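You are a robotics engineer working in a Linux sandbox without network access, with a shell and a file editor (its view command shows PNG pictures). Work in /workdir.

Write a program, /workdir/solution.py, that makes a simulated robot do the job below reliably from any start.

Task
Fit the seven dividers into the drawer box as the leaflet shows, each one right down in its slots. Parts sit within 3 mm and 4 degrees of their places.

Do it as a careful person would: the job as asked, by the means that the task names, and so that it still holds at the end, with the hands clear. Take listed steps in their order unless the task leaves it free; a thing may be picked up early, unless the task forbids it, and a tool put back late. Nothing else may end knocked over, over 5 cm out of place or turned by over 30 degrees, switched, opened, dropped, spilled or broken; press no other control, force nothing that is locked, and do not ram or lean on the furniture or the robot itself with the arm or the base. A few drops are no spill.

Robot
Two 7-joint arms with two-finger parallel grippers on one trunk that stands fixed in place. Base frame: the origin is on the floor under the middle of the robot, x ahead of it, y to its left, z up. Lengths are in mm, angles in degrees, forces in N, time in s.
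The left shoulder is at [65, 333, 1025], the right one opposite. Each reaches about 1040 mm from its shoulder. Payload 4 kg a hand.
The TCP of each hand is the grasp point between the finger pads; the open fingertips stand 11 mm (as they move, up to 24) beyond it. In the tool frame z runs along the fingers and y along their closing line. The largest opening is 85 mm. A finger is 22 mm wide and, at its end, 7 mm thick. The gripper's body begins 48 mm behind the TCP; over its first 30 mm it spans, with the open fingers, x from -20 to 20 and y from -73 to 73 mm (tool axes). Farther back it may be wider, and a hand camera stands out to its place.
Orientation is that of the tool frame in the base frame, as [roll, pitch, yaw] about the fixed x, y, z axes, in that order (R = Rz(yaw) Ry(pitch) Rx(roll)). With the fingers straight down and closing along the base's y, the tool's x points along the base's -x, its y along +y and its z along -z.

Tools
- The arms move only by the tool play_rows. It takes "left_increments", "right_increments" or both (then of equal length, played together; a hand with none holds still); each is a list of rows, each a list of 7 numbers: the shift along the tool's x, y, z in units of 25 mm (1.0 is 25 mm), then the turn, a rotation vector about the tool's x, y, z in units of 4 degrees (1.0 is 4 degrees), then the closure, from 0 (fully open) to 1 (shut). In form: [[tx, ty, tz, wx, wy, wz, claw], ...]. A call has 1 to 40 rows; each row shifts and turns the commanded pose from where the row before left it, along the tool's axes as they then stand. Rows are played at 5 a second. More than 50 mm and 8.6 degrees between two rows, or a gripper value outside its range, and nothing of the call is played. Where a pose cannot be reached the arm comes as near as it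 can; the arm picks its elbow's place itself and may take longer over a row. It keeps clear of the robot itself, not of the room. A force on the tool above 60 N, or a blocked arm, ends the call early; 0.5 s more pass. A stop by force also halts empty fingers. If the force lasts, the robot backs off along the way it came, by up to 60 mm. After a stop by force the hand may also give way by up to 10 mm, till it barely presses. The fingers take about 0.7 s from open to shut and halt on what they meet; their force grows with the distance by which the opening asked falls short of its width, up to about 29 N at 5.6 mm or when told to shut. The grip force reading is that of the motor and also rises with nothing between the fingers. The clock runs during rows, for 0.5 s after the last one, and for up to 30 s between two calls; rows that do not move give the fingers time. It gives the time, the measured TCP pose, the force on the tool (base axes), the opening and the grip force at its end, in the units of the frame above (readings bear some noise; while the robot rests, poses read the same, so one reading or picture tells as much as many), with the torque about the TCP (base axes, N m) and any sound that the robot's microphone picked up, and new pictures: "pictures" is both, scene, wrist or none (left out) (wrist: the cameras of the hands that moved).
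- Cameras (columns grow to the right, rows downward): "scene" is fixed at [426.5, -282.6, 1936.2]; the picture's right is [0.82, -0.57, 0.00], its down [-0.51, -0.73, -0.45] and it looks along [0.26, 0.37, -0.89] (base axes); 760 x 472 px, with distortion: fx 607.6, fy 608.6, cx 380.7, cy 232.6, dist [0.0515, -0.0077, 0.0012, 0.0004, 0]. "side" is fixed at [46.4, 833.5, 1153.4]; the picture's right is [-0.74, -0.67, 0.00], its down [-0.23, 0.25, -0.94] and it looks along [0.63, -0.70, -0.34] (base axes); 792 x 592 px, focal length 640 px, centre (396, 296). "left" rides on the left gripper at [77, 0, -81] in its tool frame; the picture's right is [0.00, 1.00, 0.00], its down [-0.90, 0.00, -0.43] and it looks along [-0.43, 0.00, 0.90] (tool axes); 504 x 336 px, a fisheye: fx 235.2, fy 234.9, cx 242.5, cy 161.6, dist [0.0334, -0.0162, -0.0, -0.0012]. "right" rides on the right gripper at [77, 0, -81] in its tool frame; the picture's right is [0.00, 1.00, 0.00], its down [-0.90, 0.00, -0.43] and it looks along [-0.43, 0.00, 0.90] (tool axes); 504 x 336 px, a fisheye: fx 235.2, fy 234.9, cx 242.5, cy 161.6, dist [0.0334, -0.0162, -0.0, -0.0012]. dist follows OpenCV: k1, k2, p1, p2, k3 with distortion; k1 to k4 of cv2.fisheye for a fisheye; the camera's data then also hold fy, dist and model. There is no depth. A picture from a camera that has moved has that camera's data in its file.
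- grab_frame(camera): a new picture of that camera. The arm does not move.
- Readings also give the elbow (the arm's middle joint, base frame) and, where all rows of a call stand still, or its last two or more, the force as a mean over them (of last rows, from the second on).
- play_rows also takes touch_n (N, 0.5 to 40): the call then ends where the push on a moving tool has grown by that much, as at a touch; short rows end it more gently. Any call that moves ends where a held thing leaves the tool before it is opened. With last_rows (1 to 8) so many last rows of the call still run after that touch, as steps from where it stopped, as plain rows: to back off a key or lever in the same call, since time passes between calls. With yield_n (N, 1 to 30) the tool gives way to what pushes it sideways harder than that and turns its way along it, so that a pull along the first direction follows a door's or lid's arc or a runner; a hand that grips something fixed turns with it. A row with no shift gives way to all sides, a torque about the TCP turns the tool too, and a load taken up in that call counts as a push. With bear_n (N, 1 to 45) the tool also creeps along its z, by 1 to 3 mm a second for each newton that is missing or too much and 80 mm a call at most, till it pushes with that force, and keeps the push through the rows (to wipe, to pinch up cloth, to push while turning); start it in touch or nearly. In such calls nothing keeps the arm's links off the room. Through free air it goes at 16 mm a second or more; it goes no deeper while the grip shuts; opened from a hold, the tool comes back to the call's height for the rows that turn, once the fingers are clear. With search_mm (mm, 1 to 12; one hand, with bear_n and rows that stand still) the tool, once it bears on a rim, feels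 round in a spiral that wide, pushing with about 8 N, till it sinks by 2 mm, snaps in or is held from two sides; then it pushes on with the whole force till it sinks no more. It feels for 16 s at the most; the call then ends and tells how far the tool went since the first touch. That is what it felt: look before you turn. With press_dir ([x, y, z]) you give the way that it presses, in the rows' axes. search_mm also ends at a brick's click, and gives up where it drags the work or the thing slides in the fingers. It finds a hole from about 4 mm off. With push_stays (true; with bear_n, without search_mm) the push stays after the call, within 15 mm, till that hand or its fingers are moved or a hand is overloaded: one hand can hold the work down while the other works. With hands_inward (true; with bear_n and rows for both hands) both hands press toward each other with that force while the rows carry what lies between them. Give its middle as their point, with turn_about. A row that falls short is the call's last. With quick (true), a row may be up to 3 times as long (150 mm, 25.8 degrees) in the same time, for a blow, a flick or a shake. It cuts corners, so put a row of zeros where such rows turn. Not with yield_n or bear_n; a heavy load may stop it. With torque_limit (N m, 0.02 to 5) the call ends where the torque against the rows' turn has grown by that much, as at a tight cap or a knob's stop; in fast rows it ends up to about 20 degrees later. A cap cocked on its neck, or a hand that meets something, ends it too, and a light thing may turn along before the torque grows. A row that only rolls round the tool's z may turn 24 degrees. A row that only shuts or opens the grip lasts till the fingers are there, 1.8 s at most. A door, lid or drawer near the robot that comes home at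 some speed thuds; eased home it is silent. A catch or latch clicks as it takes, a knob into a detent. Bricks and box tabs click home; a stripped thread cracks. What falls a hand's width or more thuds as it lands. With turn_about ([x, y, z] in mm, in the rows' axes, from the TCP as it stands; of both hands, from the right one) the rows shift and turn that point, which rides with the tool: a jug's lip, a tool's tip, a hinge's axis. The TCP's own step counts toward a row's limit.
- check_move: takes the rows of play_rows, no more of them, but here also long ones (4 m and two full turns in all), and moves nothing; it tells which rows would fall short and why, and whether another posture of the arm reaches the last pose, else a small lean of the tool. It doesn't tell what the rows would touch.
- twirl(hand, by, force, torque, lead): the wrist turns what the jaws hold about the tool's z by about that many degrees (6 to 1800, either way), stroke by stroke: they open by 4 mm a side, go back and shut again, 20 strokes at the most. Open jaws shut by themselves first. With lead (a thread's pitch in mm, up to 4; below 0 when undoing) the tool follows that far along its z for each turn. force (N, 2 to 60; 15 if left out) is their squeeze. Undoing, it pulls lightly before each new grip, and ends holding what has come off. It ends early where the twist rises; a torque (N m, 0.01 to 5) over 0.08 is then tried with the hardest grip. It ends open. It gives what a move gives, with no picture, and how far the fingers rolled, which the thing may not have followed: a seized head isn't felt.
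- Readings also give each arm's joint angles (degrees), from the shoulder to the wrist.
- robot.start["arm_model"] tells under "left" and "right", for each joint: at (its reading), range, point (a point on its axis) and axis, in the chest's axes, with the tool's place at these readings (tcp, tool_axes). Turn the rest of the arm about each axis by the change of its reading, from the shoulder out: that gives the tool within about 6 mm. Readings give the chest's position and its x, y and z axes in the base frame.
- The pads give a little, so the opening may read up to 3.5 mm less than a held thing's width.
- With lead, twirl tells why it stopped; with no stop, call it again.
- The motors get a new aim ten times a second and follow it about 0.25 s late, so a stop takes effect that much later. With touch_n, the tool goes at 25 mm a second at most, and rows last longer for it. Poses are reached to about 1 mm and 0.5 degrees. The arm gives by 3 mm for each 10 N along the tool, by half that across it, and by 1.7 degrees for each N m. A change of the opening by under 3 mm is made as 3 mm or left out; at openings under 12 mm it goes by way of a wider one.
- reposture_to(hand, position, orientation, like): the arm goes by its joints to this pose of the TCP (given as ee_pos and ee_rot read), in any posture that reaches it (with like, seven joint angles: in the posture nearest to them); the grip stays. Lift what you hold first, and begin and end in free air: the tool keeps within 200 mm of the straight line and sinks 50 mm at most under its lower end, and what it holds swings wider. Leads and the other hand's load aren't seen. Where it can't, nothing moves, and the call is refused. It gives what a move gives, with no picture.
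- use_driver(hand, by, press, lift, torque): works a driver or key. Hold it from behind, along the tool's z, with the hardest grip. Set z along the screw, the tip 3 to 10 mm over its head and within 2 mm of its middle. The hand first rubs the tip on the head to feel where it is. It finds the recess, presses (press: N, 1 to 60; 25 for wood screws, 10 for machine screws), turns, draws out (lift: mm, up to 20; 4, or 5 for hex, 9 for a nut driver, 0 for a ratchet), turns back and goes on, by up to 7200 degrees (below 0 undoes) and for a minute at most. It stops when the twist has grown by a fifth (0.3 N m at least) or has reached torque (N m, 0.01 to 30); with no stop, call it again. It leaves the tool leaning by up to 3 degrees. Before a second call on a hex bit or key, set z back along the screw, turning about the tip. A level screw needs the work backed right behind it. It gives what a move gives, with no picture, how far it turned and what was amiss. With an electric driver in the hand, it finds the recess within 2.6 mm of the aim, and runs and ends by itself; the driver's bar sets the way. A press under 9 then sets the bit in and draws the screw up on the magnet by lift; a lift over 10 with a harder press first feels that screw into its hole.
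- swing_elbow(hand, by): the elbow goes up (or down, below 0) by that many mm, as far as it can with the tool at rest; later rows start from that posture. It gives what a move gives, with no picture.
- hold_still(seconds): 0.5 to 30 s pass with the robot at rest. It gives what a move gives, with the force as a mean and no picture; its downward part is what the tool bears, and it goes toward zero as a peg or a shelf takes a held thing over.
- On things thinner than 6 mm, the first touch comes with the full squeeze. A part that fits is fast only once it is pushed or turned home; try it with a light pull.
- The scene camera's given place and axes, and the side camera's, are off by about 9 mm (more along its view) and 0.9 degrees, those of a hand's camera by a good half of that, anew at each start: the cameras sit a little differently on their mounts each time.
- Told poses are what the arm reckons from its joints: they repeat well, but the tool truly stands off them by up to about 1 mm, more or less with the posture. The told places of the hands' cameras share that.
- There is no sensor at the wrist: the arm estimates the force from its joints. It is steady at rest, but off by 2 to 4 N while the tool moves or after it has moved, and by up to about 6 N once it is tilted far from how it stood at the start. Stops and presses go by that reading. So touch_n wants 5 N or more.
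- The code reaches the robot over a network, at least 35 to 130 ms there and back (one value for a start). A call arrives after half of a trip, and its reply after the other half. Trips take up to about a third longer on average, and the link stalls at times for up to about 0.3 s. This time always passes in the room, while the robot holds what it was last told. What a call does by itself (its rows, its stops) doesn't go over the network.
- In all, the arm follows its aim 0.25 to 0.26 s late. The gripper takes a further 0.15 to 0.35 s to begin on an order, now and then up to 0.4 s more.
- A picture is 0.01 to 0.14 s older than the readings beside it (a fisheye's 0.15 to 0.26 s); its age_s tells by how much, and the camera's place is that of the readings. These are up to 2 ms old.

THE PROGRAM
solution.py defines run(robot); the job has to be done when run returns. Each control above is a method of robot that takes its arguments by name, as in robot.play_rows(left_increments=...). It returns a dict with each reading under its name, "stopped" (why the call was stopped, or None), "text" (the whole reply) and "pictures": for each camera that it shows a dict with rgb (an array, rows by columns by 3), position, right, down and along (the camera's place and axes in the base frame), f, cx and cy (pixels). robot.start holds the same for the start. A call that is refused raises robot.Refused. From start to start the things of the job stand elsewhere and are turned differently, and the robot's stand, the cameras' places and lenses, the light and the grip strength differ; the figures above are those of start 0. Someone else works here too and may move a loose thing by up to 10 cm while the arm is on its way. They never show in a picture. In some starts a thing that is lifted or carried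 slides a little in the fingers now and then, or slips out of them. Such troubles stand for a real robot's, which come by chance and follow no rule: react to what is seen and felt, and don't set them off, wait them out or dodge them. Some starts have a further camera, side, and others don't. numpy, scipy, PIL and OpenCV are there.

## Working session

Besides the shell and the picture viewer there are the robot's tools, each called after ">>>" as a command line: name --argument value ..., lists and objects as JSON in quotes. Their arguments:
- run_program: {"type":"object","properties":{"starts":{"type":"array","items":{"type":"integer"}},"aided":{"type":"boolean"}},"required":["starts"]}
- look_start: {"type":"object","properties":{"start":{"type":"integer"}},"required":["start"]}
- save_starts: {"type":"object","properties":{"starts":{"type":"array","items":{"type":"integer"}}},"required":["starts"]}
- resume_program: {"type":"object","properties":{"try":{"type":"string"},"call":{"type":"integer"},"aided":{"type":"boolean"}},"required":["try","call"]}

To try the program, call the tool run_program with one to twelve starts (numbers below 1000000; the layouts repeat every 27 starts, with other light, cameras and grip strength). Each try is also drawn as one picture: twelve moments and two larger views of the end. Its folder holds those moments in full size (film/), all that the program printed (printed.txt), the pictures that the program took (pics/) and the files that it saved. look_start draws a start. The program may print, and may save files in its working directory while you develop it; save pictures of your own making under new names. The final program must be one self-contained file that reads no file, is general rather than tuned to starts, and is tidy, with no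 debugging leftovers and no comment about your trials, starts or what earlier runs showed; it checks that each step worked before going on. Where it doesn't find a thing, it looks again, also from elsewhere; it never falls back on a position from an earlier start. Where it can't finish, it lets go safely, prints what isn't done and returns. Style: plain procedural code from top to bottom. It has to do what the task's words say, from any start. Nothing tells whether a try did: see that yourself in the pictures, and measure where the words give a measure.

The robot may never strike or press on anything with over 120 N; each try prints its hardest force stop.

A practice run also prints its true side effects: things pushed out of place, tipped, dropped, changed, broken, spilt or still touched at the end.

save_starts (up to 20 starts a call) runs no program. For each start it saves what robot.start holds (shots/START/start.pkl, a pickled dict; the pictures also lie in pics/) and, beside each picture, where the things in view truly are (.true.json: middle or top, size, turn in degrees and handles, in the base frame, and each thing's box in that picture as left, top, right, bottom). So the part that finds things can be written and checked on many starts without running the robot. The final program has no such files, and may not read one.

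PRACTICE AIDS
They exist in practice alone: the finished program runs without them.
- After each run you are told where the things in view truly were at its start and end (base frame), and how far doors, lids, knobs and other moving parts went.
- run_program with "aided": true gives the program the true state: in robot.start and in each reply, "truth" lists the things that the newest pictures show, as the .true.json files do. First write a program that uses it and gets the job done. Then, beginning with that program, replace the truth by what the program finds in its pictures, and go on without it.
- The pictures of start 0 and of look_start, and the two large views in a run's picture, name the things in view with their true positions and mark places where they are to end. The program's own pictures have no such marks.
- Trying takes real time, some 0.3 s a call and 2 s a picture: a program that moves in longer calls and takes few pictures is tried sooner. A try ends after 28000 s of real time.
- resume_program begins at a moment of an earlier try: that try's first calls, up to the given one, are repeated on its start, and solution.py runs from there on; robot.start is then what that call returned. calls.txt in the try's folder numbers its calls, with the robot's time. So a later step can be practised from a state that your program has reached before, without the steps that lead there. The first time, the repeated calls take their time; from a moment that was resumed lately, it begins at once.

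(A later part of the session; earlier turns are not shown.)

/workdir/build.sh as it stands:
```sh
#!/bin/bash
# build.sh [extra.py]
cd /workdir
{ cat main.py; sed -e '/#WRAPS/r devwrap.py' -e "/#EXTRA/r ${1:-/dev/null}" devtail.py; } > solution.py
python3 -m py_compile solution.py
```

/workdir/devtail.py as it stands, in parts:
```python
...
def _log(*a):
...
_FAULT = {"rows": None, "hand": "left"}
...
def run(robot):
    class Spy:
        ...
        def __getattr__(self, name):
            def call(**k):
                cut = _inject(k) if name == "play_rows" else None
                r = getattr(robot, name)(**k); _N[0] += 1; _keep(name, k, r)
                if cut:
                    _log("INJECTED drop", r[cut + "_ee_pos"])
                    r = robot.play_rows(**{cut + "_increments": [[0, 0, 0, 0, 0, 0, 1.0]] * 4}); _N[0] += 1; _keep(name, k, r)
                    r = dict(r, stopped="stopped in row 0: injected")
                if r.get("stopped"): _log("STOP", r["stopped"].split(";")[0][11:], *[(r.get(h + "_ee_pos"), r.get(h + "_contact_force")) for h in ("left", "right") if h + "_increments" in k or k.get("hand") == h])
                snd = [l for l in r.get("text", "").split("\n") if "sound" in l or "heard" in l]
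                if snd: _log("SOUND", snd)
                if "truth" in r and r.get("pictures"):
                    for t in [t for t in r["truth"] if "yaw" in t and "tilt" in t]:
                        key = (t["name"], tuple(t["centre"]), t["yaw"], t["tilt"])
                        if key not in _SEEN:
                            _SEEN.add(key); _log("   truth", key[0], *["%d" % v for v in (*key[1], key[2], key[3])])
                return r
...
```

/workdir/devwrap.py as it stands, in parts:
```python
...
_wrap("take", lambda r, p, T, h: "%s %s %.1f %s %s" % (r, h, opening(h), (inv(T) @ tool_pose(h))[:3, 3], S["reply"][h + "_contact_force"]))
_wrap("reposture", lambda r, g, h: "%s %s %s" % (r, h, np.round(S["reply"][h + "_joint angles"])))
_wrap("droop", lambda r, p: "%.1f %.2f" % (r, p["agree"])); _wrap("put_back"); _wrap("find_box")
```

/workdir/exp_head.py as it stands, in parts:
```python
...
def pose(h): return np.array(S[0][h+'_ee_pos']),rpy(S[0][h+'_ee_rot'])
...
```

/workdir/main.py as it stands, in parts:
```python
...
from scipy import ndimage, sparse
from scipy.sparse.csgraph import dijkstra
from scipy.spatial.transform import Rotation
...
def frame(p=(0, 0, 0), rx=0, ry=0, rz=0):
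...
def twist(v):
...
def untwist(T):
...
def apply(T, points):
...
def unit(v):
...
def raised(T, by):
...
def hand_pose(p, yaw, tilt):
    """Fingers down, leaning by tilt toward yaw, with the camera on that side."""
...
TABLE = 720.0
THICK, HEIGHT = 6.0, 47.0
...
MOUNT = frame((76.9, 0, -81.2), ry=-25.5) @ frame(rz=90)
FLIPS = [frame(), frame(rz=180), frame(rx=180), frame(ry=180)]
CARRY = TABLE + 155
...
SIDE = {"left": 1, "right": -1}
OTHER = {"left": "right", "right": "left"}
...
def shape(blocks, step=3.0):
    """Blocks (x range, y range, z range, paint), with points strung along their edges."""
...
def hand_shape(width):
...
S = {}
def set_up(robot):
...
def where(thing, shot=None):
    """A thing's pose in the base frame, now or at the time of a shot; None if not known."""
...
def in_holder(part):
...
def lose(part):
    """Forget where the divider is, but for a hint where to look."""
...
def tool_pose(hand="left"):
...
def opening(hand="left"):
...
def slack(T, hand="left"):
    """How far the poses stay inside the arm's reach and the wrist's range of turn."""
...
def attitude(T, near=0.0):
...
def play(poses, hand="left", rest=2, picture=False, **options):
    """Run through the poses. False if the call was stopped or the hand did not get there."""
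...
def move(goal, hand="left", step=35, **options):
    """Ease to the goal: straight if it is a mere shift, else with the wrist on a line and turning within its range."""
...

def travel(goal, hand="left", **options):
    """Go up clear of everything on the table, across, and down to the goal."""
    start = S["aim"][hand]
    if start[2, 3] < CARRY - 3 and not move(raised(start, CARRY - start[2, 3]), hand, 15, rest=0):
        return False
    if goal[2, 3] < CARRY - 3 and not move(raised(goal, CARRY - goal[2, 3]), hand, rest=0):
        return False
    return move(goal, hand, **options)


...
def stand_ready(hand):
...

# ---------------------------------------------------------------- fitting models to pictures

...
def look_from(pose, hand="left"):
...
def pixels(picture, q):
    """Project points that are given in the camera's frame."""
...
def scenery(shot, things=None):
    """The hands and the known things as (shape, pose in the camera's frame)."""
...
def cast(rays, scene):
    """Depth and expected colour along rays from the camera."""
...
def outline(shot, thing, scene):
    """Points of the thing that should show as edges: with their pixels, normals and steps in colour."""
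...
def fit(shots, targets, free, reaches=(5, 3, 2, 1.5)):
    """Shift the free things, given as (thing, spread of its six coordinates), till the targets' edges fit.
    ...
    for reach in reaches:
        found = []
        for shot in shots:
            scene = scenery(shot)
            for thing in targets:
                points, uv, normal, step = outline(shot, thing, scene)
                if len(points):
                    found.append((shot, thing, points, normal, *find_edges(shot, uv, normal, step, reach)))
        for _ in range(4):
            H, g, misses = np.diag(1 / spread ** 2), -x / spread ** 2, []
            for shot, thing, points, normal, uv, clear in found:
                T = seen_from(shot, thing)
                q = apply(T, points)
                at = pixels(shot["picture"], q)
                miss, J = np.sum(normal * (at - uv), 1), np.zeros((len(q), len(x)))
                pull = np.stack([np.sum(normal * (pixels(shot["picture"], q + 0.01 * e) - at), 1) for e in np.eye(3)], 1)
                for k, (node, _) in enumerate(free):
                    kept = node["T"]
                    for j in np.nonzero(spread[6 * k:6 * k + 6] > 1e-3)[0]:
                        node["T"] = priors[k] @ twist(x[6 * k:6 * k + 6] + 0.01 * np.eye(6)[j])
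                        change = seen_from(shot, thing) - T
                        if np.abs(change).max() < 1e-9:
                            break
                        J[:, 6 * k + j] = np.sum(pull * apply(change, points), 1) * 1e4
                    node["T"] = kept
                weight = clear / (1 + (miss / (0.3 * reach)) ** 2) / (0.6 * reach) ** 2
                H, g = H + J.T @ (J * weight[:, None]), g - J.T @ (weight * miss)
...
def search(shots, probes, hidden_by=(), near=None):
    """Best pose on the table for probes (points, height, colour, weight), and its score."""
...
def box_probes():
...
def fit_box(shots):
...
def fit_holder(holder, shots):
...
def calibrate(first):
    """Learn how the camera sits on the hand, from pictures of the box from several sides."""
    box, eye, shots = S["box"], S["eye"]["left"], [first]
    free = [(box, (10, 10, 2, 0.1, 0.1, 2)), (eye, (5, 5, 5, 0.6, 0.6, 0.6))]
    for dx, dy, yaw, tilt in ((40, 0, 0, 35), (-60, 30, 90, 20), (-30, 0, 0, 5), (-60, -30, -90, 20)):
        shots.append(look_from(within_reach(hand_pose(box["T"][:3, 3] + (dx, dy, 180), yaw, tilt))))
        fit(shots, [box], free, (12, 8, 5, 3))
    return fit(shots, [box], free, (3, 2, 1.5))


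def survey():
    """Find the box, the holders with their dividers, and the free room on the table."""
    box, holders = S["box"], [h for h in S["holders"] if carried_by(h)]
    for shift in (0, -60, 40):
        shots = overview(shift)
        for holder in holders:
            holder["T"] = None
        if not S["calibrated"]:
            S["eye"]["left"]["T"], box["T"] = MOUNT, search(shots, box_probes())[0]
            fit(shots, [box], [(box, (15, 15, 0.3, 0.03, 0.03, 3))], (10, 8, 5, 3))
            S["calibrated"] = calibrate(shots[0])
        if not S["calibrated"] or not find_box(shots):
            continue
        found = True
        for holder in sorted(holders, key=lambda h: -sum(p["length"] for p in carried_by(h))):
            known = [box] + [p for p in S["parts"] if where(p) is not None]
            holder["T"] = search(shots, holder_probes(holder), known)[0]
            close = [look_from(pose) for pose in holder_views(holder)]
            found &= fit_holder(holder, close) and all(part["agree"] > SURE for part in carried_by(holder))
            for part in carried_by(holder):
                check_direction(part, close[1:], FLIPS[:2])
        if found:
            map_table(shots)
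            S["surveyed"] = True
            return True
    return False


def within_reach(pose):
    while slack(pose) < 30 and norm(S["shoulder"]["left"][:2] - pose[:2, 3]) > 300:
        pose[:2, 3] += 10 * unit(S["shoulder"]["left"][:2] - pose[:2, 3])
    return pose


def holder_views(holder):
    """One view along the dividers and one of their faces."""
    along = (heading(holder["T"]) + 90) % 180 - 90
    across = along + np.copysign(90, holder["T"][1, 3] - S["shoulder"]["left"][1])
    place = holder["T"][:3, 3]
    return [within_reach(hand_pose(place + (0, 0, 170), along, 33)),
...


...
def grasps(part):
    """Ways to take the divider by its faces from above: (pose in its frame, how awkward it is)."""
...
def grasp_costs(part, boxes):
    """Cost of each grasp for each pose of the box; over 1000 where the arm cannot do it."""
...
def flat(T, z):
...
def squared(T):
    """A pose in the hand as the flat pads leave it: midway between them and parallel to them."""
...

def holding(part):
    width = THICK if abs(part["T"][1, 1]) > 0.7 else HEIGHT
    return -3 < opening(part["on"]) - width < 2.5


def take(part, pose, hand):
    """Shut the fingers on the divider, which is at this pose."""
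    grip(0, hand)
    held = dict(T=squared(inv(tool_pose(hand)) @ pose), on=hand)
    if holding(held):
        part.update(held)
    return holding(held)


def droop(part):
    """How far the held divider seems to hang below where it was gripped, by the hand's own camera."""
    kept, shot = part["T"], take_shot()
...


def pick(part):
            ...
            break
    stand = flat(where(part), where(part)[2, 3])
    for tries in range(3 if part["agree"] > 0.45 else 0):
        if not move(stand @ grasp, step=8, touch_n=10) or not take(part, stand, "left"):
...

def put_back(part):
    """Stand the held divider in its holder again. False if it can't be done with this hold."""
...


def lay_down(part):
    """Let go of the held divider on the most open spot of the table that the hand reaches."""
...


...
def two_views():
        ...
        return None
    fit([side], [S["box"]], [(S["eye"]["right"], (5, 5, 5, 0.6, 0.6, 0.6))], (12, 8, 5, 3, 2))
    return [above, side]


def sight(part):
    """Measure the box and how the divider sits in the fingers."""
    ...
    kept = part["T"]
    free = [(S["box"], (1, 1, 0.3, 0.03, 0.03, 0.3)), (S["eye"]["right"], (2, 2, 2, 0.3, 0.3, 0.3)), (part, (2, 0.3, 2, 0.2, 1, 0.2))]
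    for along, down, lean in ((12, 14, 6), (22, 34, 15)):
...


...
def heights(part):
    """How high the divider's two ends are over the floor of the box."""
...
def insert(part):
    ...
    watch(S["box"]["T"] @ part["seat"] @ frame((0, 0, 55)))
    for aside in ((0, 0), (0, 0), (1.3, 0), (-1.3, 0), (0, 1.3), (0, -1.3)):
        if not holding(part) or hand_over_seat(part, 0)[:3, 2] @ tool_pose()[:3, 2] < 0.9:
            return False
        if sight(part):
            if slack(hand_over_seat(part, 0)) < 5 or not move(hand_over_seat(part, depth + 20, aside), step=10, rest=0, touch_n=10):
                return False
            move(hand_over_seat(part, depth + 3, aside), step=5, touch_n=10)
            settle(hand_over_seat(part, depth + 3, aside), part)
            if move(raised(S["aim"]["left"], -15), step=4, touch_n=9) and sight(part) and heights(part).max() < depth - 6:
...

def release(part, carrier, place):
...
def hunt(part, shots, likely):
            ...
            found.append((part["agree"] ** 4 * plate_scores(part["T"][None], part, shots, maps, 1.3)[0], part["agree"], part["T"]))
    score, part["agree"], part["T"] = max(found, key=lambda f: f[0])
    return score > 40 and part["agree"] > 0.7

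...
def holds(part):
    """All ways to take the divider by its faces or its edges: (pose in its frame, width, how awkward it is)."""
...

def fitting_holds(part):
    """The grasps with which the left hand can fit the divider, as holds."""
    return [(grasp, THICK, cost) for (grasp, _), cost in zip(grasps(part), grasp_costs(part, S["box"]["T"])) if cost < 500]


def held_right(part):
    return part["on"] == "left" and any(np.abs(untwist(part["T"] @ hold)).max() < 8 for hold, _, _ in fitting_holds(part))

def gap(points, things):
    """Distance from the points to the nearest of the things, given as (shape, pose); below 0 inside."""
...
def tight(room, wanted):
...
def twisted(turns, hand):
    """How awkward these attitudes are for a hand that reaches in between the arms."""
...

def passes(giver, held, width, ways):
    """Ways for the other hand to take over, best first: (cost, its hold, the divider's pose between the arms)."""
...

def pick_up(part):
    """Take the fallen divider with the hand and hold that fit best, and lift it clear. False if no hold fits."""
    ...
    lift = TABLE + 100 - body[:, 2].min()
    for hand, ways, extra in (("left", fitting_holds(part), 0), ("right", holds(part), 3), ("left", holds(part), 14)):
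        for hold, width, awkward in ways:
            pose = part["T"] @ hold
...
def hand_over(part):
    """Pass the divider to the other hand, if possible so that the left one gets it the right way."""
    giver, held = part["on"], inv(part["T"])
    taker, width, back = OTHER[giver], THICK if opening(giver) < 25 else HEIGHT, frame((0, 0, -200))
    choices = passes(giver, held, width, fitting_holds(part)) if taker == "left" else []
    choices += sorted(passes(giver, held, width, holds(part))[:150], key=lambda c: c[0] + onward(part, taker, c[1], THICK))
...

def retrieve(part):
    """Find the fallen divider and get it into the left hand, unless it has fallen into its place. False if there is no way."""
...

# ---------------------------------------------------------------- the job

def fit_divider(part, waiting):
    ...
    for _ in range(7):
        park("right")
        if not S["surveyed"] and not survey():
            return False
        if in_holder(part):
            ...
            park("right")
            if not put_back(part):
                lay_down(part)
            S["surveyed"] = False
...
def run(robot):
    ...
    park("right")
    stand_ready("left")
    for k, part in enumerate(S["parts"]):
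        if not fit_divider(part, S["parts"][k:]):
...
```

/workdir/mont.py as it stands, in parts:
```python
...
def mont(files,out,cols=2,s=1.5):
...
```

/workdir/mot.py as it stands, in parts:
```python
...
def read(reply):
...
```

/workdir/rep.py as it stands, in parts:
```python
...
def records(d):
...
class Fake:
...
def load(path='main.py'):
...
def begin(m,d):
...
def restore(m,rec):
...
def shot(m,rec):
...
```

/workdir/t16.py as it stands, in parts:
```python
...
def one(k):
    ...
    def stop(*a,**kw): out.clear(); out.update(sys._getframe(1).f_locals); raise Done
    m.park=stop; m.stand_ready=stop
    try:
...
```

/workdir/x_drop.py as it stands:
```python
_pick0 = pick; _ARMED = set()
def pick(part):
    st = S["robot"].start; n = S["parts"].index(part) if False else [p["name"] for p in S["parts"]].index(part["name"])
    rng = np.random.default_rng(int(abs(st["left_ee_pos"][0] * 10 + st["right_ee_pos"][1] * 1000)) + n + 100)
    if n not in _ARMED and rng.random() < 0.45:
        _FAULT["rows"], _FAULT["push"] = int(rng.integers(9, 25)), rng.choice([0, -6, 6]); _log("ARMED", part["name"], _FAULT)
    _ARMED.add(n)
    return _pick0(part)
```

View /workdir/v/a.png

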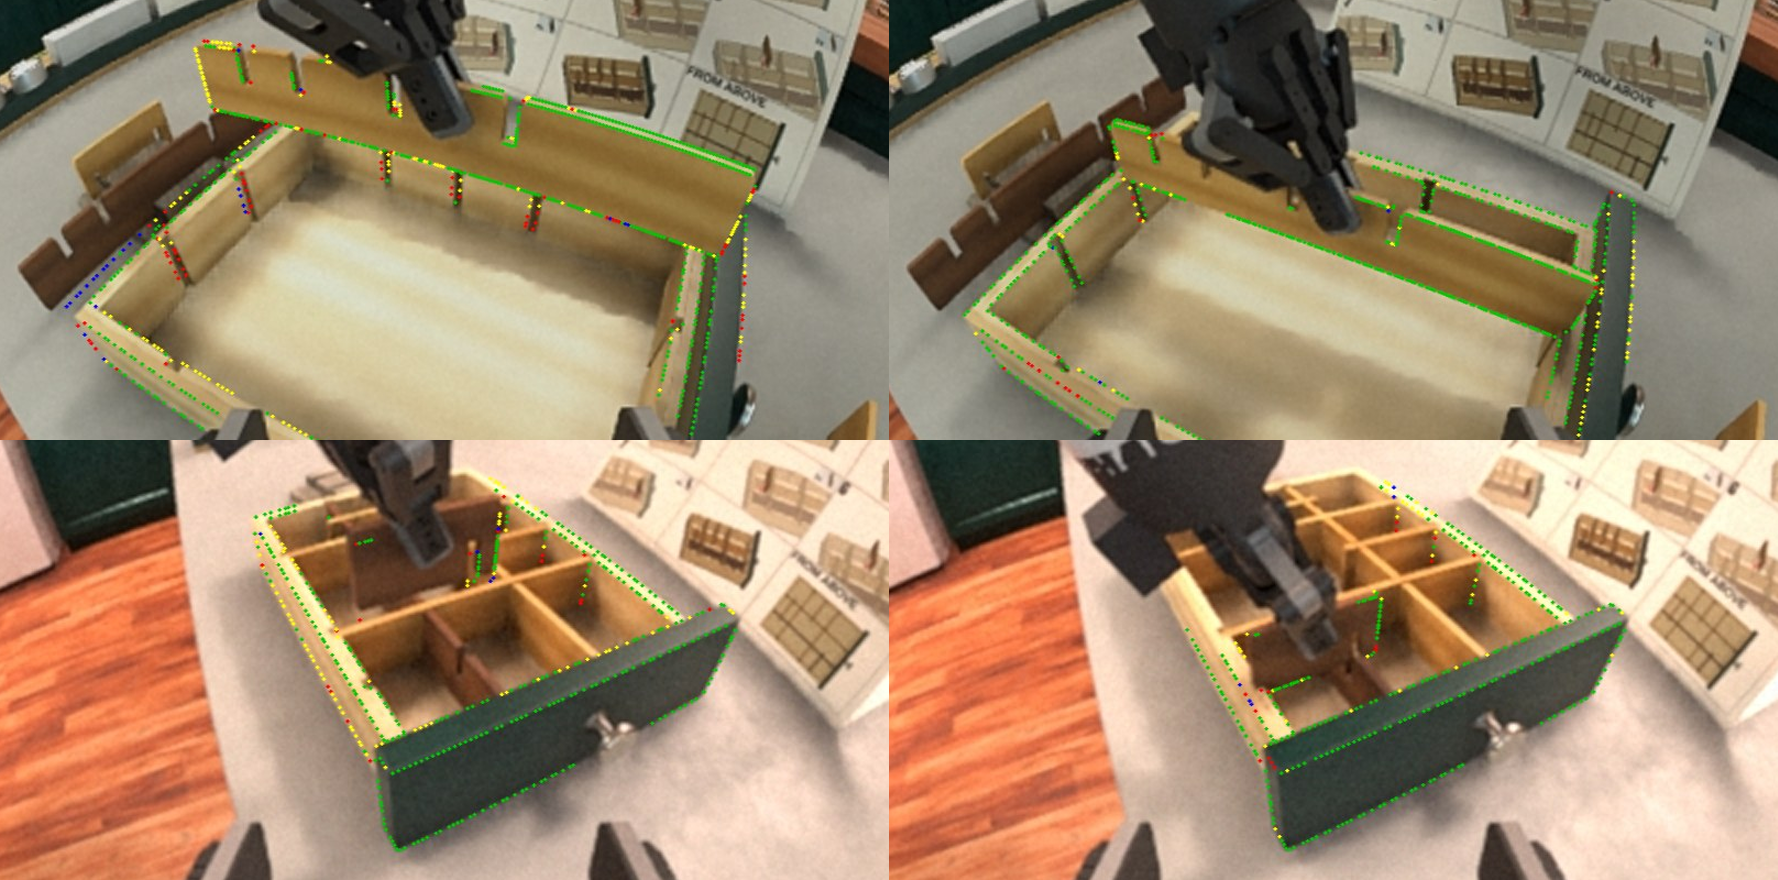

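```bash
cd /workdir && cat > t18.py <<'EOF'
import rep, numpy as np, cv2, sys
from mont import mont
m=rep.load(); S=m.S
R,SH=rep.begin(m,'runs/019_start102')
recs=[r for r in SH if 214<=r['call']<=216 and 'sight' in r['stack']]
part=rep.restore(m,recs[0]); above,side=[rep.shot(m,r) for r in recs]; side['hands']=above['hands']
m.fit_box([above]); m.fit([side],[S['box']],[(S['eye']['right'],(5,5,5,.6,.6,.6))],(12,8,5,3,2))
pic=side['picture']; v,u=np.indices(pic['rgb'].shape[:2]); uv=np.c_[u.ravel(),v.ravel()]; angle=np.linspace(0,1.3,200)
spread=(m.pixels(pic,np.c_[np.sin(angle),0*angle,np.cos(angle)])[:,0]-pic['cx'])/pic['f']; out=(uv-[pic['cx'],pic['cy']])/[pic['f'],pic['fy']]
angle=np.interp(m.norm(out,axis=1),spread,angle)
d,c=m.cast(np.c_[m.unit(out)*np.sin(angle)[:,None],np.cos(angle)],m.scenery(side))
im=np.nan_to_num(np.exp(c),nan=20).reshape(u.shape+(3,)).astype(np.uint8)[...,::-1]
P,uv,n,st=m.outline(side,part,m.scenery(side)); print(len(P))
a=cv2.resize(pic['rgb'][30:150,140:320,::-1],None,fx=5,fy=5,interpolation=cv2.INTER_CUBIC); b=cv2.resize(im[30:150,140:320],None,fx=5,fy=5,interpolation=cv2.INTER_NEAREST)
for p in uv:
    for i in (a,b): cv2.circle(i,tuple(((p-[140,30]+.5)*5).astype(int)),2,(0,255,0),-1)
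mont([a,b],'v/a.png',2,1)
EOF
python3 t18.py
```

```text
60
```

View /workdir/v/a.png

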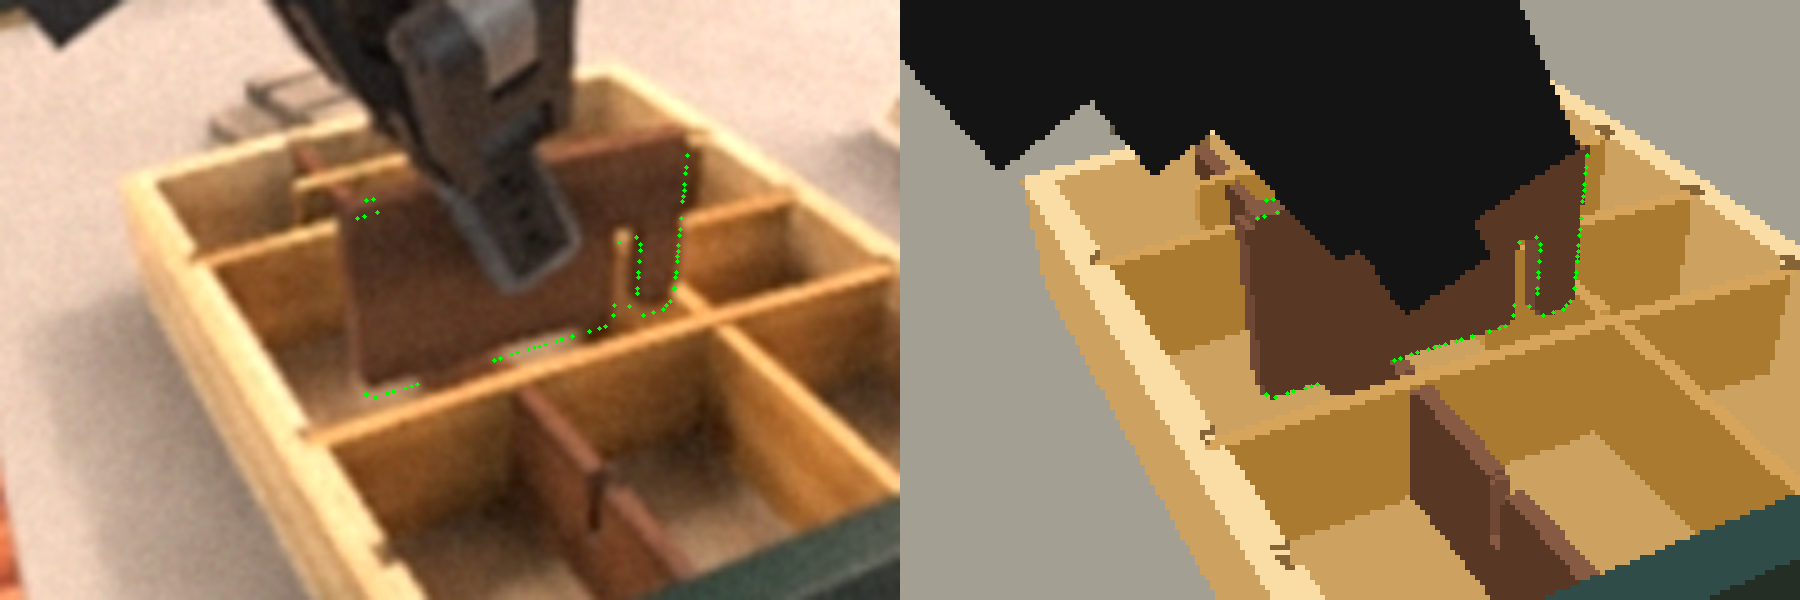

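```bash
cd /workdir && cat > ed.py <<'EOF'
s=open('main.py').read()
def sub(a,b):
    global s
    assert s.count(a)==1,(a,s.count(a))
    s=s.replace(a,b)
def cut(start,end,new):
    global s
    i=s.index(start); j=s.index(end,i) if end else len(s)
    s=s[:i]+new+s[j:]
def save(): open('main.py','w').write(s)
EOF
python3 - <<'EOF'
from ed import *
sub("from scipy.sparse.csgraph","from scipy.optimize import least_squares\nfrom scipy.sparse.csgraph")
cut("def travel(","# ---------------------------------------------------------------- fitting models",'''def pose_at(joints, hand):
    """Where the tool is at these joint angles."""
    model, T = S["robot"].start["arm_model"][hand], frame(S["robot"].start["chest position"])
    for angle, at, point, axis in zip(joints, model["at"], model["point"], model["axis"]):
        turn = twist(np.r_[0, 0, 0, np.multiply(axis, angle - at)])
        turn[:3, 3] = point - turn[:3, :3] @ point
        T = T @ turn
    return T @ np.r_[np.c_[np.transpose(model["tool_axes"]), model["tcp"]], [(0, 0, 0, 1)]]


def joints_for(goal, hand):
    """Joint angles for the pose, or as near as may be, with the elbow up and the wrist not flipped."""
    easy, limits = np.array([0, 30, 0, 90, 0, 40, 0]), np.transpose(S["robot"].start["arm_model"][hand]["range"])

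    def misfit(joints):
        return np.r_[untwist(inv(goal) @ pose_at(joints, hand)) * [1, 1, 1, 5, 5, 5], (joints - easy) * [1, 1, 1, 1, 2, 1, 0.5] / 20]

    return least_squares(misfit, easy, bounds=limits + [[4], [-4]], max_nfev=60).x


def reposture(goal, hand):
    """Go by the joints, so high that the hand and its load clear everything on the way."""
    load = np.vstack([hand_shape(85)["points"]] + [apply(p["T"], p["shape"]["points"]) for p in S["parts"] if p["on"] == hand])
    way = np.linspace(S["reply"][hand + "_joint angles"], joints_for(goal, hand), 12)
    rise = max(TABLE + 105 - min(apply(pose_at(joints, hand), load)[:, 2].min() for joints in way), 0)
    if rise and not move(raised(S["aim"][hand], rise), hand, 15, rest=0) and S["reply"]["stopped"]:
        return False
    start, end = S["reply"][hand + "_joint angles"], joints_for(raised(goal, rise), hand)
    for joints in np.linspace(start, end, int(np.abs(end - start)[:6].max() / 50) + 2)[1:]:
        T = pose_at(joints, hand)
        angles = Rotation.from_matrix(T[:3, :3]).as_euler("xyz", degrees=True)
        try:
            S["reply"] = S["robot"].reposture_to(hand=hand, position=T[:3, 3].tolist(), orientation=angles.tolist(), like=joints.tolist())
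        except S["robot"].Refused:
            return False
        S["aim"][hand] = tool_pose(hand)
        if S["reply"]["stopped"]:
            return False
    return move(goal, hand, rest=0)


def travel(goal, hand="left", **options):
    """Go up clear of everything on the table, across, and down to the goal; by the joints where the wrist is askew."""
    start, over = S["aim"][hand], raised(goal, max(CARRY - goal[2, 3], 0))
    if abs(S["reply"][hand + "_joint angles"][4]) > 60 or max(abs(start[2, 1]), abs(goal[2, 1])) > 0.5:
        across = reposture(over, hand)
    else:
        across = start[2, 3] > CARRY - 3 or move(raised(start, CARRY - start[2, 3]), hand, 15, rest=0)
        across = across and move(over, hand, rest=0) or not S["reply"]["stopped"] and reposture(over, hand)
    return across and move(goal, hand, **options)


def grip(width, hand="left"):
    S["closure"][hand] = 1 - width / 85
    play([], hand, rest=3)
    return opening(hand)


def park(hand):
    """Bring the hand to its side, out of the other one's way."""
    parked = hand_pose((420, SIDE[hand] * 480, TABLE + 280), -SIDE[hand] * 20, 25)
    if np.abs(untwist(inv(parked) @ tool_pose(hand))).max() > 5 and not reposture(parked, hand):
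        travel(parked, hand)


''')
sub('''    for dx, dy, yaw, tilt in ((40, 0, 0, 35), (-60, 30, 90, 20), (-30, 0, 0, 5), (-60, -30, -90, 20)):
        shots.append(look_from(within_reach(hand_pose(box["T"][:3, 3] + (dx, dy, 180), yaw, tilt))))
        fit(shots, [box], free, (12, 8, 5, 3))
    return fit(shots, [box], free, (3, 2, 1.5))
''','''    for dx, dy, yaw, tilt in ((40, 0, 0, 35), (-60, 30, 90, 20), (-30, 0, 0, 5), (-60, -30, -90, 20)):
        shots.append(look_from(within_reach(hand_pose(box["T"][:3, 3] + (dx, dy, 180), yaw, tilt))))
        fit(shots, [box], free, (12, 8, 5, 3))
    if not fit(shots, [box], free, (3, 2, 1.5)):
        return False
    park("left")
    free, shots = [(S["eye"]["right"], (5, 5, 5, 0.6, 0.6, 0.6))], []
    for yaw, tilt, back in ((50, 42, 130), (25, 66, 230), (80, 66, 230)):
        view = hand_pose(box["T"][:3, 3] + (0, 0, 85), yaw, tilt) @ frame((-10, 0, -back))
        shots.append(look_from(within_reach(view, "right"), "right"))
        fit(shots, [box], free, (12, 8, 5, 3))
    park("right")
    return fit(shots, [box], free, (3, 2, 1.5))
''')
sub('''"""Learn how the camera sits on the hand, from''','''"""Learn how the cameras sit on the hands, from''')
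sub('''            S["eye"]["left"]["T"], box["T"] = MOUNT, search(shots, box_probes())[0]''','''            S["eye"]["left"]["T"] = S["eye"]["right"]["T"] = MOUNT
            box["T"] = search(shots, box_probes())[0]''')
cut("def within_reach(","def holder_views(",'''def within_reach(pose, hand="left"):
    while slack(pose, hand) < 30 and norm(S["shoulder"][hand][:2] - pose[:2, 3]) > 300:
        pose[:2, 3] += 10 * unit(S["shoulder"][hand][:2] - pose[:2, 3])
    return pose


''')
sub('''    fit([side], [S["box"]], [(S["eye"]["right"], (5, 5, 5, 0.6, 0.6, 0.6))], (12, 8, 5, 3, 2))
''','''    side["eye"] = dict(side["eye"])
    fit([side], [S["box"]], [(side["eye"], (1, 1, 1, 0.15, 0.15, 0.15))], (4, 3, 2))
''')
sub('''(S["eye"]["right"], (2, 2, 2, 0.3, 0.3, 0.3)), (part''','''(shots[1]["eye"], (0.7, 0.7, 0.7, 0.1, 0.1, 0.1)), (part''')
cut("def holding(","def droop(",'''def holding(part):
    """Whether the divider is in a hand whose opening bears that out."""
    return isinstance(part["on"], str) and -3 < opening(part["on"]) - (THICK if abs(part["T"][1, 1]) > 0.7 else HEIGHT) < 2.5


def take(part, pose, hand):
    """Shut the fingers on the divider, which is at this pose."""
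    grip(0, hand)
    held = dict(T=squared(inv(tool_pose(hand)) @ pose), on=hand)
    if holding(held):
        part.update(held)
    return holding(held)


''')
sub('''    stand = flat(where(part), where(part)[2, 3])
''','''    stand, part["home"] = flat(where(part), where(part)[2, 3]), flat(part["T"], 12 + HEIGHT / 2)
''')
cut("def put_back(","def lay_down(",'''def can_put_back(part, hold):
    goal = part["holder"]["T"] @ part["home"] @ hold
    return goal[2, 2] < -0.6 and goal[2, 3] > TABLE + 50 and min(slack(goal), slack(raised(goal, 100))) > 8


def put_back(part):
    """Stand the held divider in its holder again. False if that can't be done with this hold."""
    holder, hold = part["holder"], inv(part["T"])
    if part["on"] != "left" or not can_put_back(part, hold):
        return False
    if not fit_holder(holder, [look_from(raised(holder["T"] @ part["home"] @ hold, 100))]) or not holding(part):
        return False
    move(raised(holder["T"] @ part["home"] @ hold, -3), step=8, touch_n=8)
    release(part, holder, part["home"])
    return True


''')
sub('''    for aside in ((0, 0), (0, 0), (1.3, 0), (-1.3, 0), (0, 1.3), (0, -1.3)):
        if not holding''','''    aside = np.zeros(2)
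    for tries, guess in enumerate(((0, 0), (0, 0), (1.2, 0), (-1.2, 0), (0, 1.3), (0, -1.3))):
        if not holding''')
sub('''        if sight(part):
            if slack(hand''','''        if sight(part):
            # An end that caught on the wall has stayed high: aim away from it.
            lean = np.diff(heights(part))[0]
            aside = np.subtract(aside, (0.8 * np.sign(lean), 0)) if tries and abs(lean) > 2.5 else guess
            if slack(hand''')
sub('''    score, part["agree"], part["T"] = max(found, key=lambda f: f[0])
    return score > 40 and part["agree"] > 0.7''','''    score, part["agree"], part["T"] = max(found, key=lambda f: f[0])
    return score > 40 and part["agree"] > 0.75 and -5 < apply(part["T"], part["shape"]["points"])[:, 2].min() - TABLE < 85''')
cut("def fitting_holds(","def held_right(",'''def fitting_holds(part):
    """The holds with which the left hand can fit the divider, deep ones and shallow ones."""
    return [(grasp @ frame((0, 0, -back)), THICK, cost + back / 5)
            for (grasp, _), cost in zip(grasps(part), grasp_costs(part, S["box"]["T"])) for back in (0, 11) if cost < 500]


''')
cut("def passes(","def pick_up(",'''def passes(part, giver, held, width, ways):
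    """Ways for the other hand to take over, best first: (cost, its hold, the divider's pose low between the arms)."""
    turns, choices = Rotation.random(20000, random_state=0).as_matrix(), []
    effort = twisted(turns @ held[:3, :3], giver) + np.abs(turns[:, 2, 0]) * part["length"] / 150
    turns, effort, giving, taking = turns[effort < 100], effort[effort < 100], hand_shape(width + 16), hand_shape(24)
    for hold, across, awkward in ways:
        cost = effort + twisted(turns @ hold[:3, :3], OTHER[giver])
        if across == THICK and cost.min() < 100:
            a, b, place = apply(held, giving["points"]), apply(hold, taking["points"]), np.eye(4)
            place[:3, :3] = turns[cost.argmin()]
            low = apply(place, np.vstack([a, b, part["shape"]["points"]]))[:, 2].min()
            place[:3, 3] = np.r_[(690, -40) - apply(place, (held[:3, 3] + hold[:3, 3]) / 2)[:2], TABLE + 125 - low]
            room = min(gap(a, [(taking, hold)]), gap(b, [(giving, held)]))
            choices.append((awkward + cost.min() + tight(room, 16), hold, place))
    return sorted([c for c in choices if c[0] < 100], key=lambda c: c[0])


def onward(part, hand, hold, width):
    """What it will cost to get from this hold of the right hand to one that will do to fit the divider."""
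    return 0 if hand == "left" else min([c[0] for c in passes(part, hand, hold, width, fitting_holds(part))] + [20])


''')
sub('''    for hand, ways, extra in (("left", fitting_holds(part), 0), ("right", holds(part), 3), ("left", holds(part), 14)):
        for hold, width, awkward in ways:''','''    standing = [way for way in holds(part) if can_put_back(part, way[0])]
    for hand, ways, extra in (("left", fitting_holds(part), 0), ("left", standing, 4), ("right", holds(part), 8), ("left", holds(part), 20)):
        for hold, width, awkward in ways:''')
cut("    choices = passes(giver, held","def retrieve(",'''    choices = passes(part, giver, held, width, fitting_holds(part)) if taker == "left" else []
    choices += sorted(passes(part, giver, held, width, holds(part))[:150], key=lambda c: c[0] + onward(part, taker, c[1], THICK))
    for _, hold, place in choices[:3]:
        park(taker)
        if holding(part) and reposture(place @ held, giver) and reposture(place @ hold @ back, taker):
            grip(30, taker)
            move(where(part) @ hold @ frame((0, 0, -60)), taker, rest=0)
            if holding(part) and move(where(part) @ hold, taker, step=8, touch_n=12):
                take(part, where(part), taker)
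            empty = OTHER[part["on"]]
            grip(opening(empty) + 16, empty)
            move(S["aim"][empty] @ back, empty, step=15, rest=0)
            park(empty)
            return


''')
sub("THICK if opening(giver) < 25 else HEIGHT, frame((0, 0, -200))","THICK if opening(giver) < 25 else HEIGHT, frame((0, 0, -180))")
cut("    for _ in range(4):\n        if part[\"on\"] and holding(part) and not held_right","# ---------------------------------------------------------------- the job",'''    for _ in range(4):
        if holding(part) and not held_right(part) and not put_back(part) and holding(part):
            hand_over(part)
    if holding(part) and not held_right(part):
        lay_down(part)
    elif not holding(part) and not in_holder(part):
        lose(part)
    return True


''')
sub('''            if not put_back(part):
                lay_down(part)''','''            if not put_back(part):
                lay_down(part)''')
sub('''    park("right")
    stand_ready("left")
    for k''','''    park("right")
    reposture(hand_pose((600, 300, TABLE + 320), 0, 20), "left")
    for k''')
sub('''    stand_ready("left")
    print''','''    park("left")
    print''')
save()
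EOF
grep -n "stand_ready\|rest_at" main.py; sed -i 's/; m.stand_ready=stop//' t16.py
cat > t19.py <<'EOF'
import rep, numpy as np, time
np.set_printoptions(precision=0, suppress=True, linewidth=200)
m=rep.load(); S=m.S
R=rep.records('runs/019_start106'); m.set_up(rep.Fake(R))
for i in (15,37,41): r=R[i][2]; print(m.untwist(m.inv(m.pose_at(r['left_joint angles'],'left'))@m.frame(r['left_ee_pos'],*r['left_ee_rot'])).round(1).tolist())
rng=np.random.default_rng(0)
for hand in m.SIDE:
    out=[]; t0=time.time()
    while len(out)<120:
        g=m.hand_pose((rng.uniform(520,820),rng.uniform(-300,620),875),rng.uniform(-140,140),rng.uniform(-20,66))@m.frame(rx=rng.uniform(-50,50)*(rng.random()<.5))
        if m.slack(g,hand)>12 and g[2,2]<-.4:
            q=m.joints_for(g,hand); e=m.untwist(m.inv(g)@m.pose_at(q,hand)); out.append(np.r_[m.norm(e[:3]),m.norm(e[3:]),q])
            if out[-1][0]>3 or out[-1][1]>2: print(hand,g[:3,3],m.attitude(g),out[-1])
    out=np.array(out); print(hand,(time.time()-t0)/120,np.percentile(out[:,:2],90,0).round(2).tolist(),np.percentile(out[:,2:],[2,98],0))
for i,g in ((37,m.hand_pose((750,556,875),-10,25)),(41,m.hand_pose((690,250,875),-110,25))):
    for q in np.linspace(R[i][2]['left_joint angles'],m.joints_for(g,'left'),7): print(q,m.pose_at(q,'left')[:3,3])
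for h in m.SIDE: print(m.joints_for(m.hand_pose((420, m.SIDE[h] * 480, 1000), -m.SIDE[h] * 20, 25),h))
EOF
python3 t19.py
```

```text
[-0.8, -0.0, -0.5, -0.0, -0.0, -0.1]
[-0.3, -0.0, -0.1, -0.0, 0.1, 0.1]
[0.0, -0.5, -0.1, -0.0, 0.0, -0.0]
left 0.04451145728429159 [0.09, 0.02] [[ -63.   32.  -58.   35.  -54.  -48. -112.]
 [  73.   76.   64.  131.   15.   92.  112.]]
right 0.04124266703923543 [0.11, 0.03] [[ -27.   33.  -56.   24.  -14.  -57. -125.]
 [  82.   80.   66.  121.   15.  102.  112.]]
[  20.   68.   -6.   29. -144.  -84.   86.] [770. 214. 875.]
[  12.   65.   -7.   35. -121.  -63.   77.] [896. 344. 954.]
[  4.  63.  -8.  41. -98. -41.  69.] [ 977.  419. 1042.]
[ -5.  60.  -9.  46. -75. -20.  61.] [1012.  442. 1082.]
[-13.  58. -11.  52. -51.   1.  53.] [ 993.  448. 1049.]
[-22.  55. -12.  58. -28.  23.  45.] [907. 480. 962.]
[-30.  52. -13.  63.  -5.  44.  37.] [750. 556. 875.]
[-50.  83. -96.  64. -91. -74. 175.] [749. 561. 851.]
[-43.  80. -84.  60. -76. -47. 164.] [884. 569. 902.]
[-37.  77. -71.  56. -62. -20. 153.] [972. 497. 985.]
[-30.  73. -59.  52. -48.   6. 142.] [ 988.  357. 1029.]
[-23.  70. -46.  48. -34.  33. 131.] [925. 225. 996.]
[-17.  66. -33.  45. -19.  59. 120.] [812. 184. 917.]
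[-10.  63. -21.  41.  -5.  86. 109.] [690. 250. 875.]
[-30.   5.  10. 116. -30.  50.  78.]
[-30.   5.  10. 116. -30.  50.  78.]
```

```bash
cd /workdir && python3 - <<'EOF'
from ed import *
cut("def reposture(","    for joints in np.linspace(start, end",'''def reposture(goal, hand):
    """Go by the joints, so high and so near that the hand and its load don't swing into anything."""
    load = np.vstack([hand_shape(85)["points"]] + [apply(p["T"], p["shape"]["points"]) for p in S["parts"] if p["on"] == hand])
    way = np.linspace(S["reply"][hand + "_joint angles"], joints_for(goal, hand), 12)
    swept = np.array([apply(pose_at(joints, hand), load) for joints in way])
    up = frame((0, 0, max(TABLE + 105 - swept[..., 2].min(), 0)))
    back = frame((min(swept[[0, -1], :, 0].max() + 60 - swept[..., 0].max(), 0), 0, 0))
    for shift in (up, back):
        if shift[:3, 3].any() and not move(shift @ S["aim"][hand], hand, 20, rest=0) and S["reply"]["stopped"]:
            return False
    start, end = S["reply"][hand + "_joint angles"], joints_for(back @ up @ goal, hand)
''')
save()
EOF
python3 - <<'EOF'
w=open('/workdir/x_drop.py').read()
open('/workdir/x_drop.py','w').write('''_pick0 = pick; _ARMED = set()
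def pick(part):
    st = S["robot"].start; n = [p["name"] for p in S["parts"]].index(part["name"])
    rng = np.random.default_rng(int(abs(st["left_ee_pos"][0] * 10 + st["right_ee_pos"][1] * 1000)) + n + 200)
    r = _pick0(part)
    if r and n not in _ARMED and rng.random() < 0.4:
        _FAULT["rows"], _FAULT["push"] = int(rng.integers(1, 14)), rng.choice([0, -6, 6]); _log("ARMED", part["name"], _FAULT)
    _ARMED.add(n)
    return r
_watch0 = watch
def watch(place):
    _FAULT["rows"] = None
    return _watch0(place)
''')
EOF
sed -i 's/_wrap("reposture", lambda r, g, h: "%s %s %s" % (r, h,/_wrap("reposture", lambda r, g, h: "%s %s %s %s" % (r, h, g[:3, 3].round(),/' devwrap.py
sed -i 's/r = getattr(robot, name)(\*\*k); _N\[0\] += 1; _keep(name, k, r)/try: r = getattr(robot, name)(**k)\n                except robot.Refused as e: _log("REFUSED", name, str(e)[:200]); raise\n                _N[0] += 1; _keep(name, k, r)/' devtail.py
OMP_NUM_THREADS=1 timeout 560 python3 - <<'EOF'
import t16
from multiprocessing import Pool
m=t16.m; S=t16.S; _s=t16.setup
def setup(c):
    p=_s(c); p['home']=m.frame((0,p['slot'],35.5))@max(m.FLIPS[:2],key=lambda f:-m.grasp_costs(dict(p,on=p['holder'],T=m.frame((0,p['slot'],35.5))@f),S['box']['T']).min()); return p
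t16.setup=setup
with Pool(2) as p:
    for r in p.imap(t16.one,[0,3,6,9,11,12,16,19,21,23]): print(r,flush=True)
EOF
```

```text
 0 10:33 light lon [724 380 779  91   0 -41] l w47 cost 21.2 att [-41.   1.   0.] -> r 3.0 -> l 2.2 OK 21s
 3 16:141 second cr [686 120 779 -91  -2 -20] r w47 cost 19.5 att [-20.  -1. -32.] -> l 0.6 OK 6s
 6 18:101 first cro [758  27 744   0   0 -16] l w6 cost 8.9 att [-16.   0. -30.] -> r 3.6 -> l 1.4 OK 15s
 9 19:128 first cro [700  37 743   0   0   6] l w6 cost 2.7 att [  6.  -0. -25.] OK 5s
11 21:188 light sho [742 194 759 -95 -37   8] l w47 cost 24.0 att [ 5. -4. -7.] -> r 1.2 -> l 2.2 OK 10s
12 22:133 second cr [ 673 -128  752   82    0   -9] r w47 cost 12.1 att [ -9.  -8. -15.] -> l 6.2 OK 8s
16 24:191 second cr [ 716   40  736 -127    0   -6] r w6 cost 16.6 att [-6. 53.  0.] -> l 2.2 OK 6s
19 26:132 second cr [661 -30 769  47   0  -2] l w6 cost 6.7 att [ -2.  47. -30.] -> r 3.6 -> l 1.3 OK 18s
21 7:183 light sho [730 120 777 -13 -89  10] r w47 cost 10.9 att [ 86.   1. -60.] -> l 0.3 OK 5s
23 8:88 dark long [745 473 743   0   0  -3] l w6 cost 2.2 att [ -3.   0. -25.] OK 5s
```

```bash
cd /workdir && ./build.sh x_drop.py
```

```text
(no output)
```

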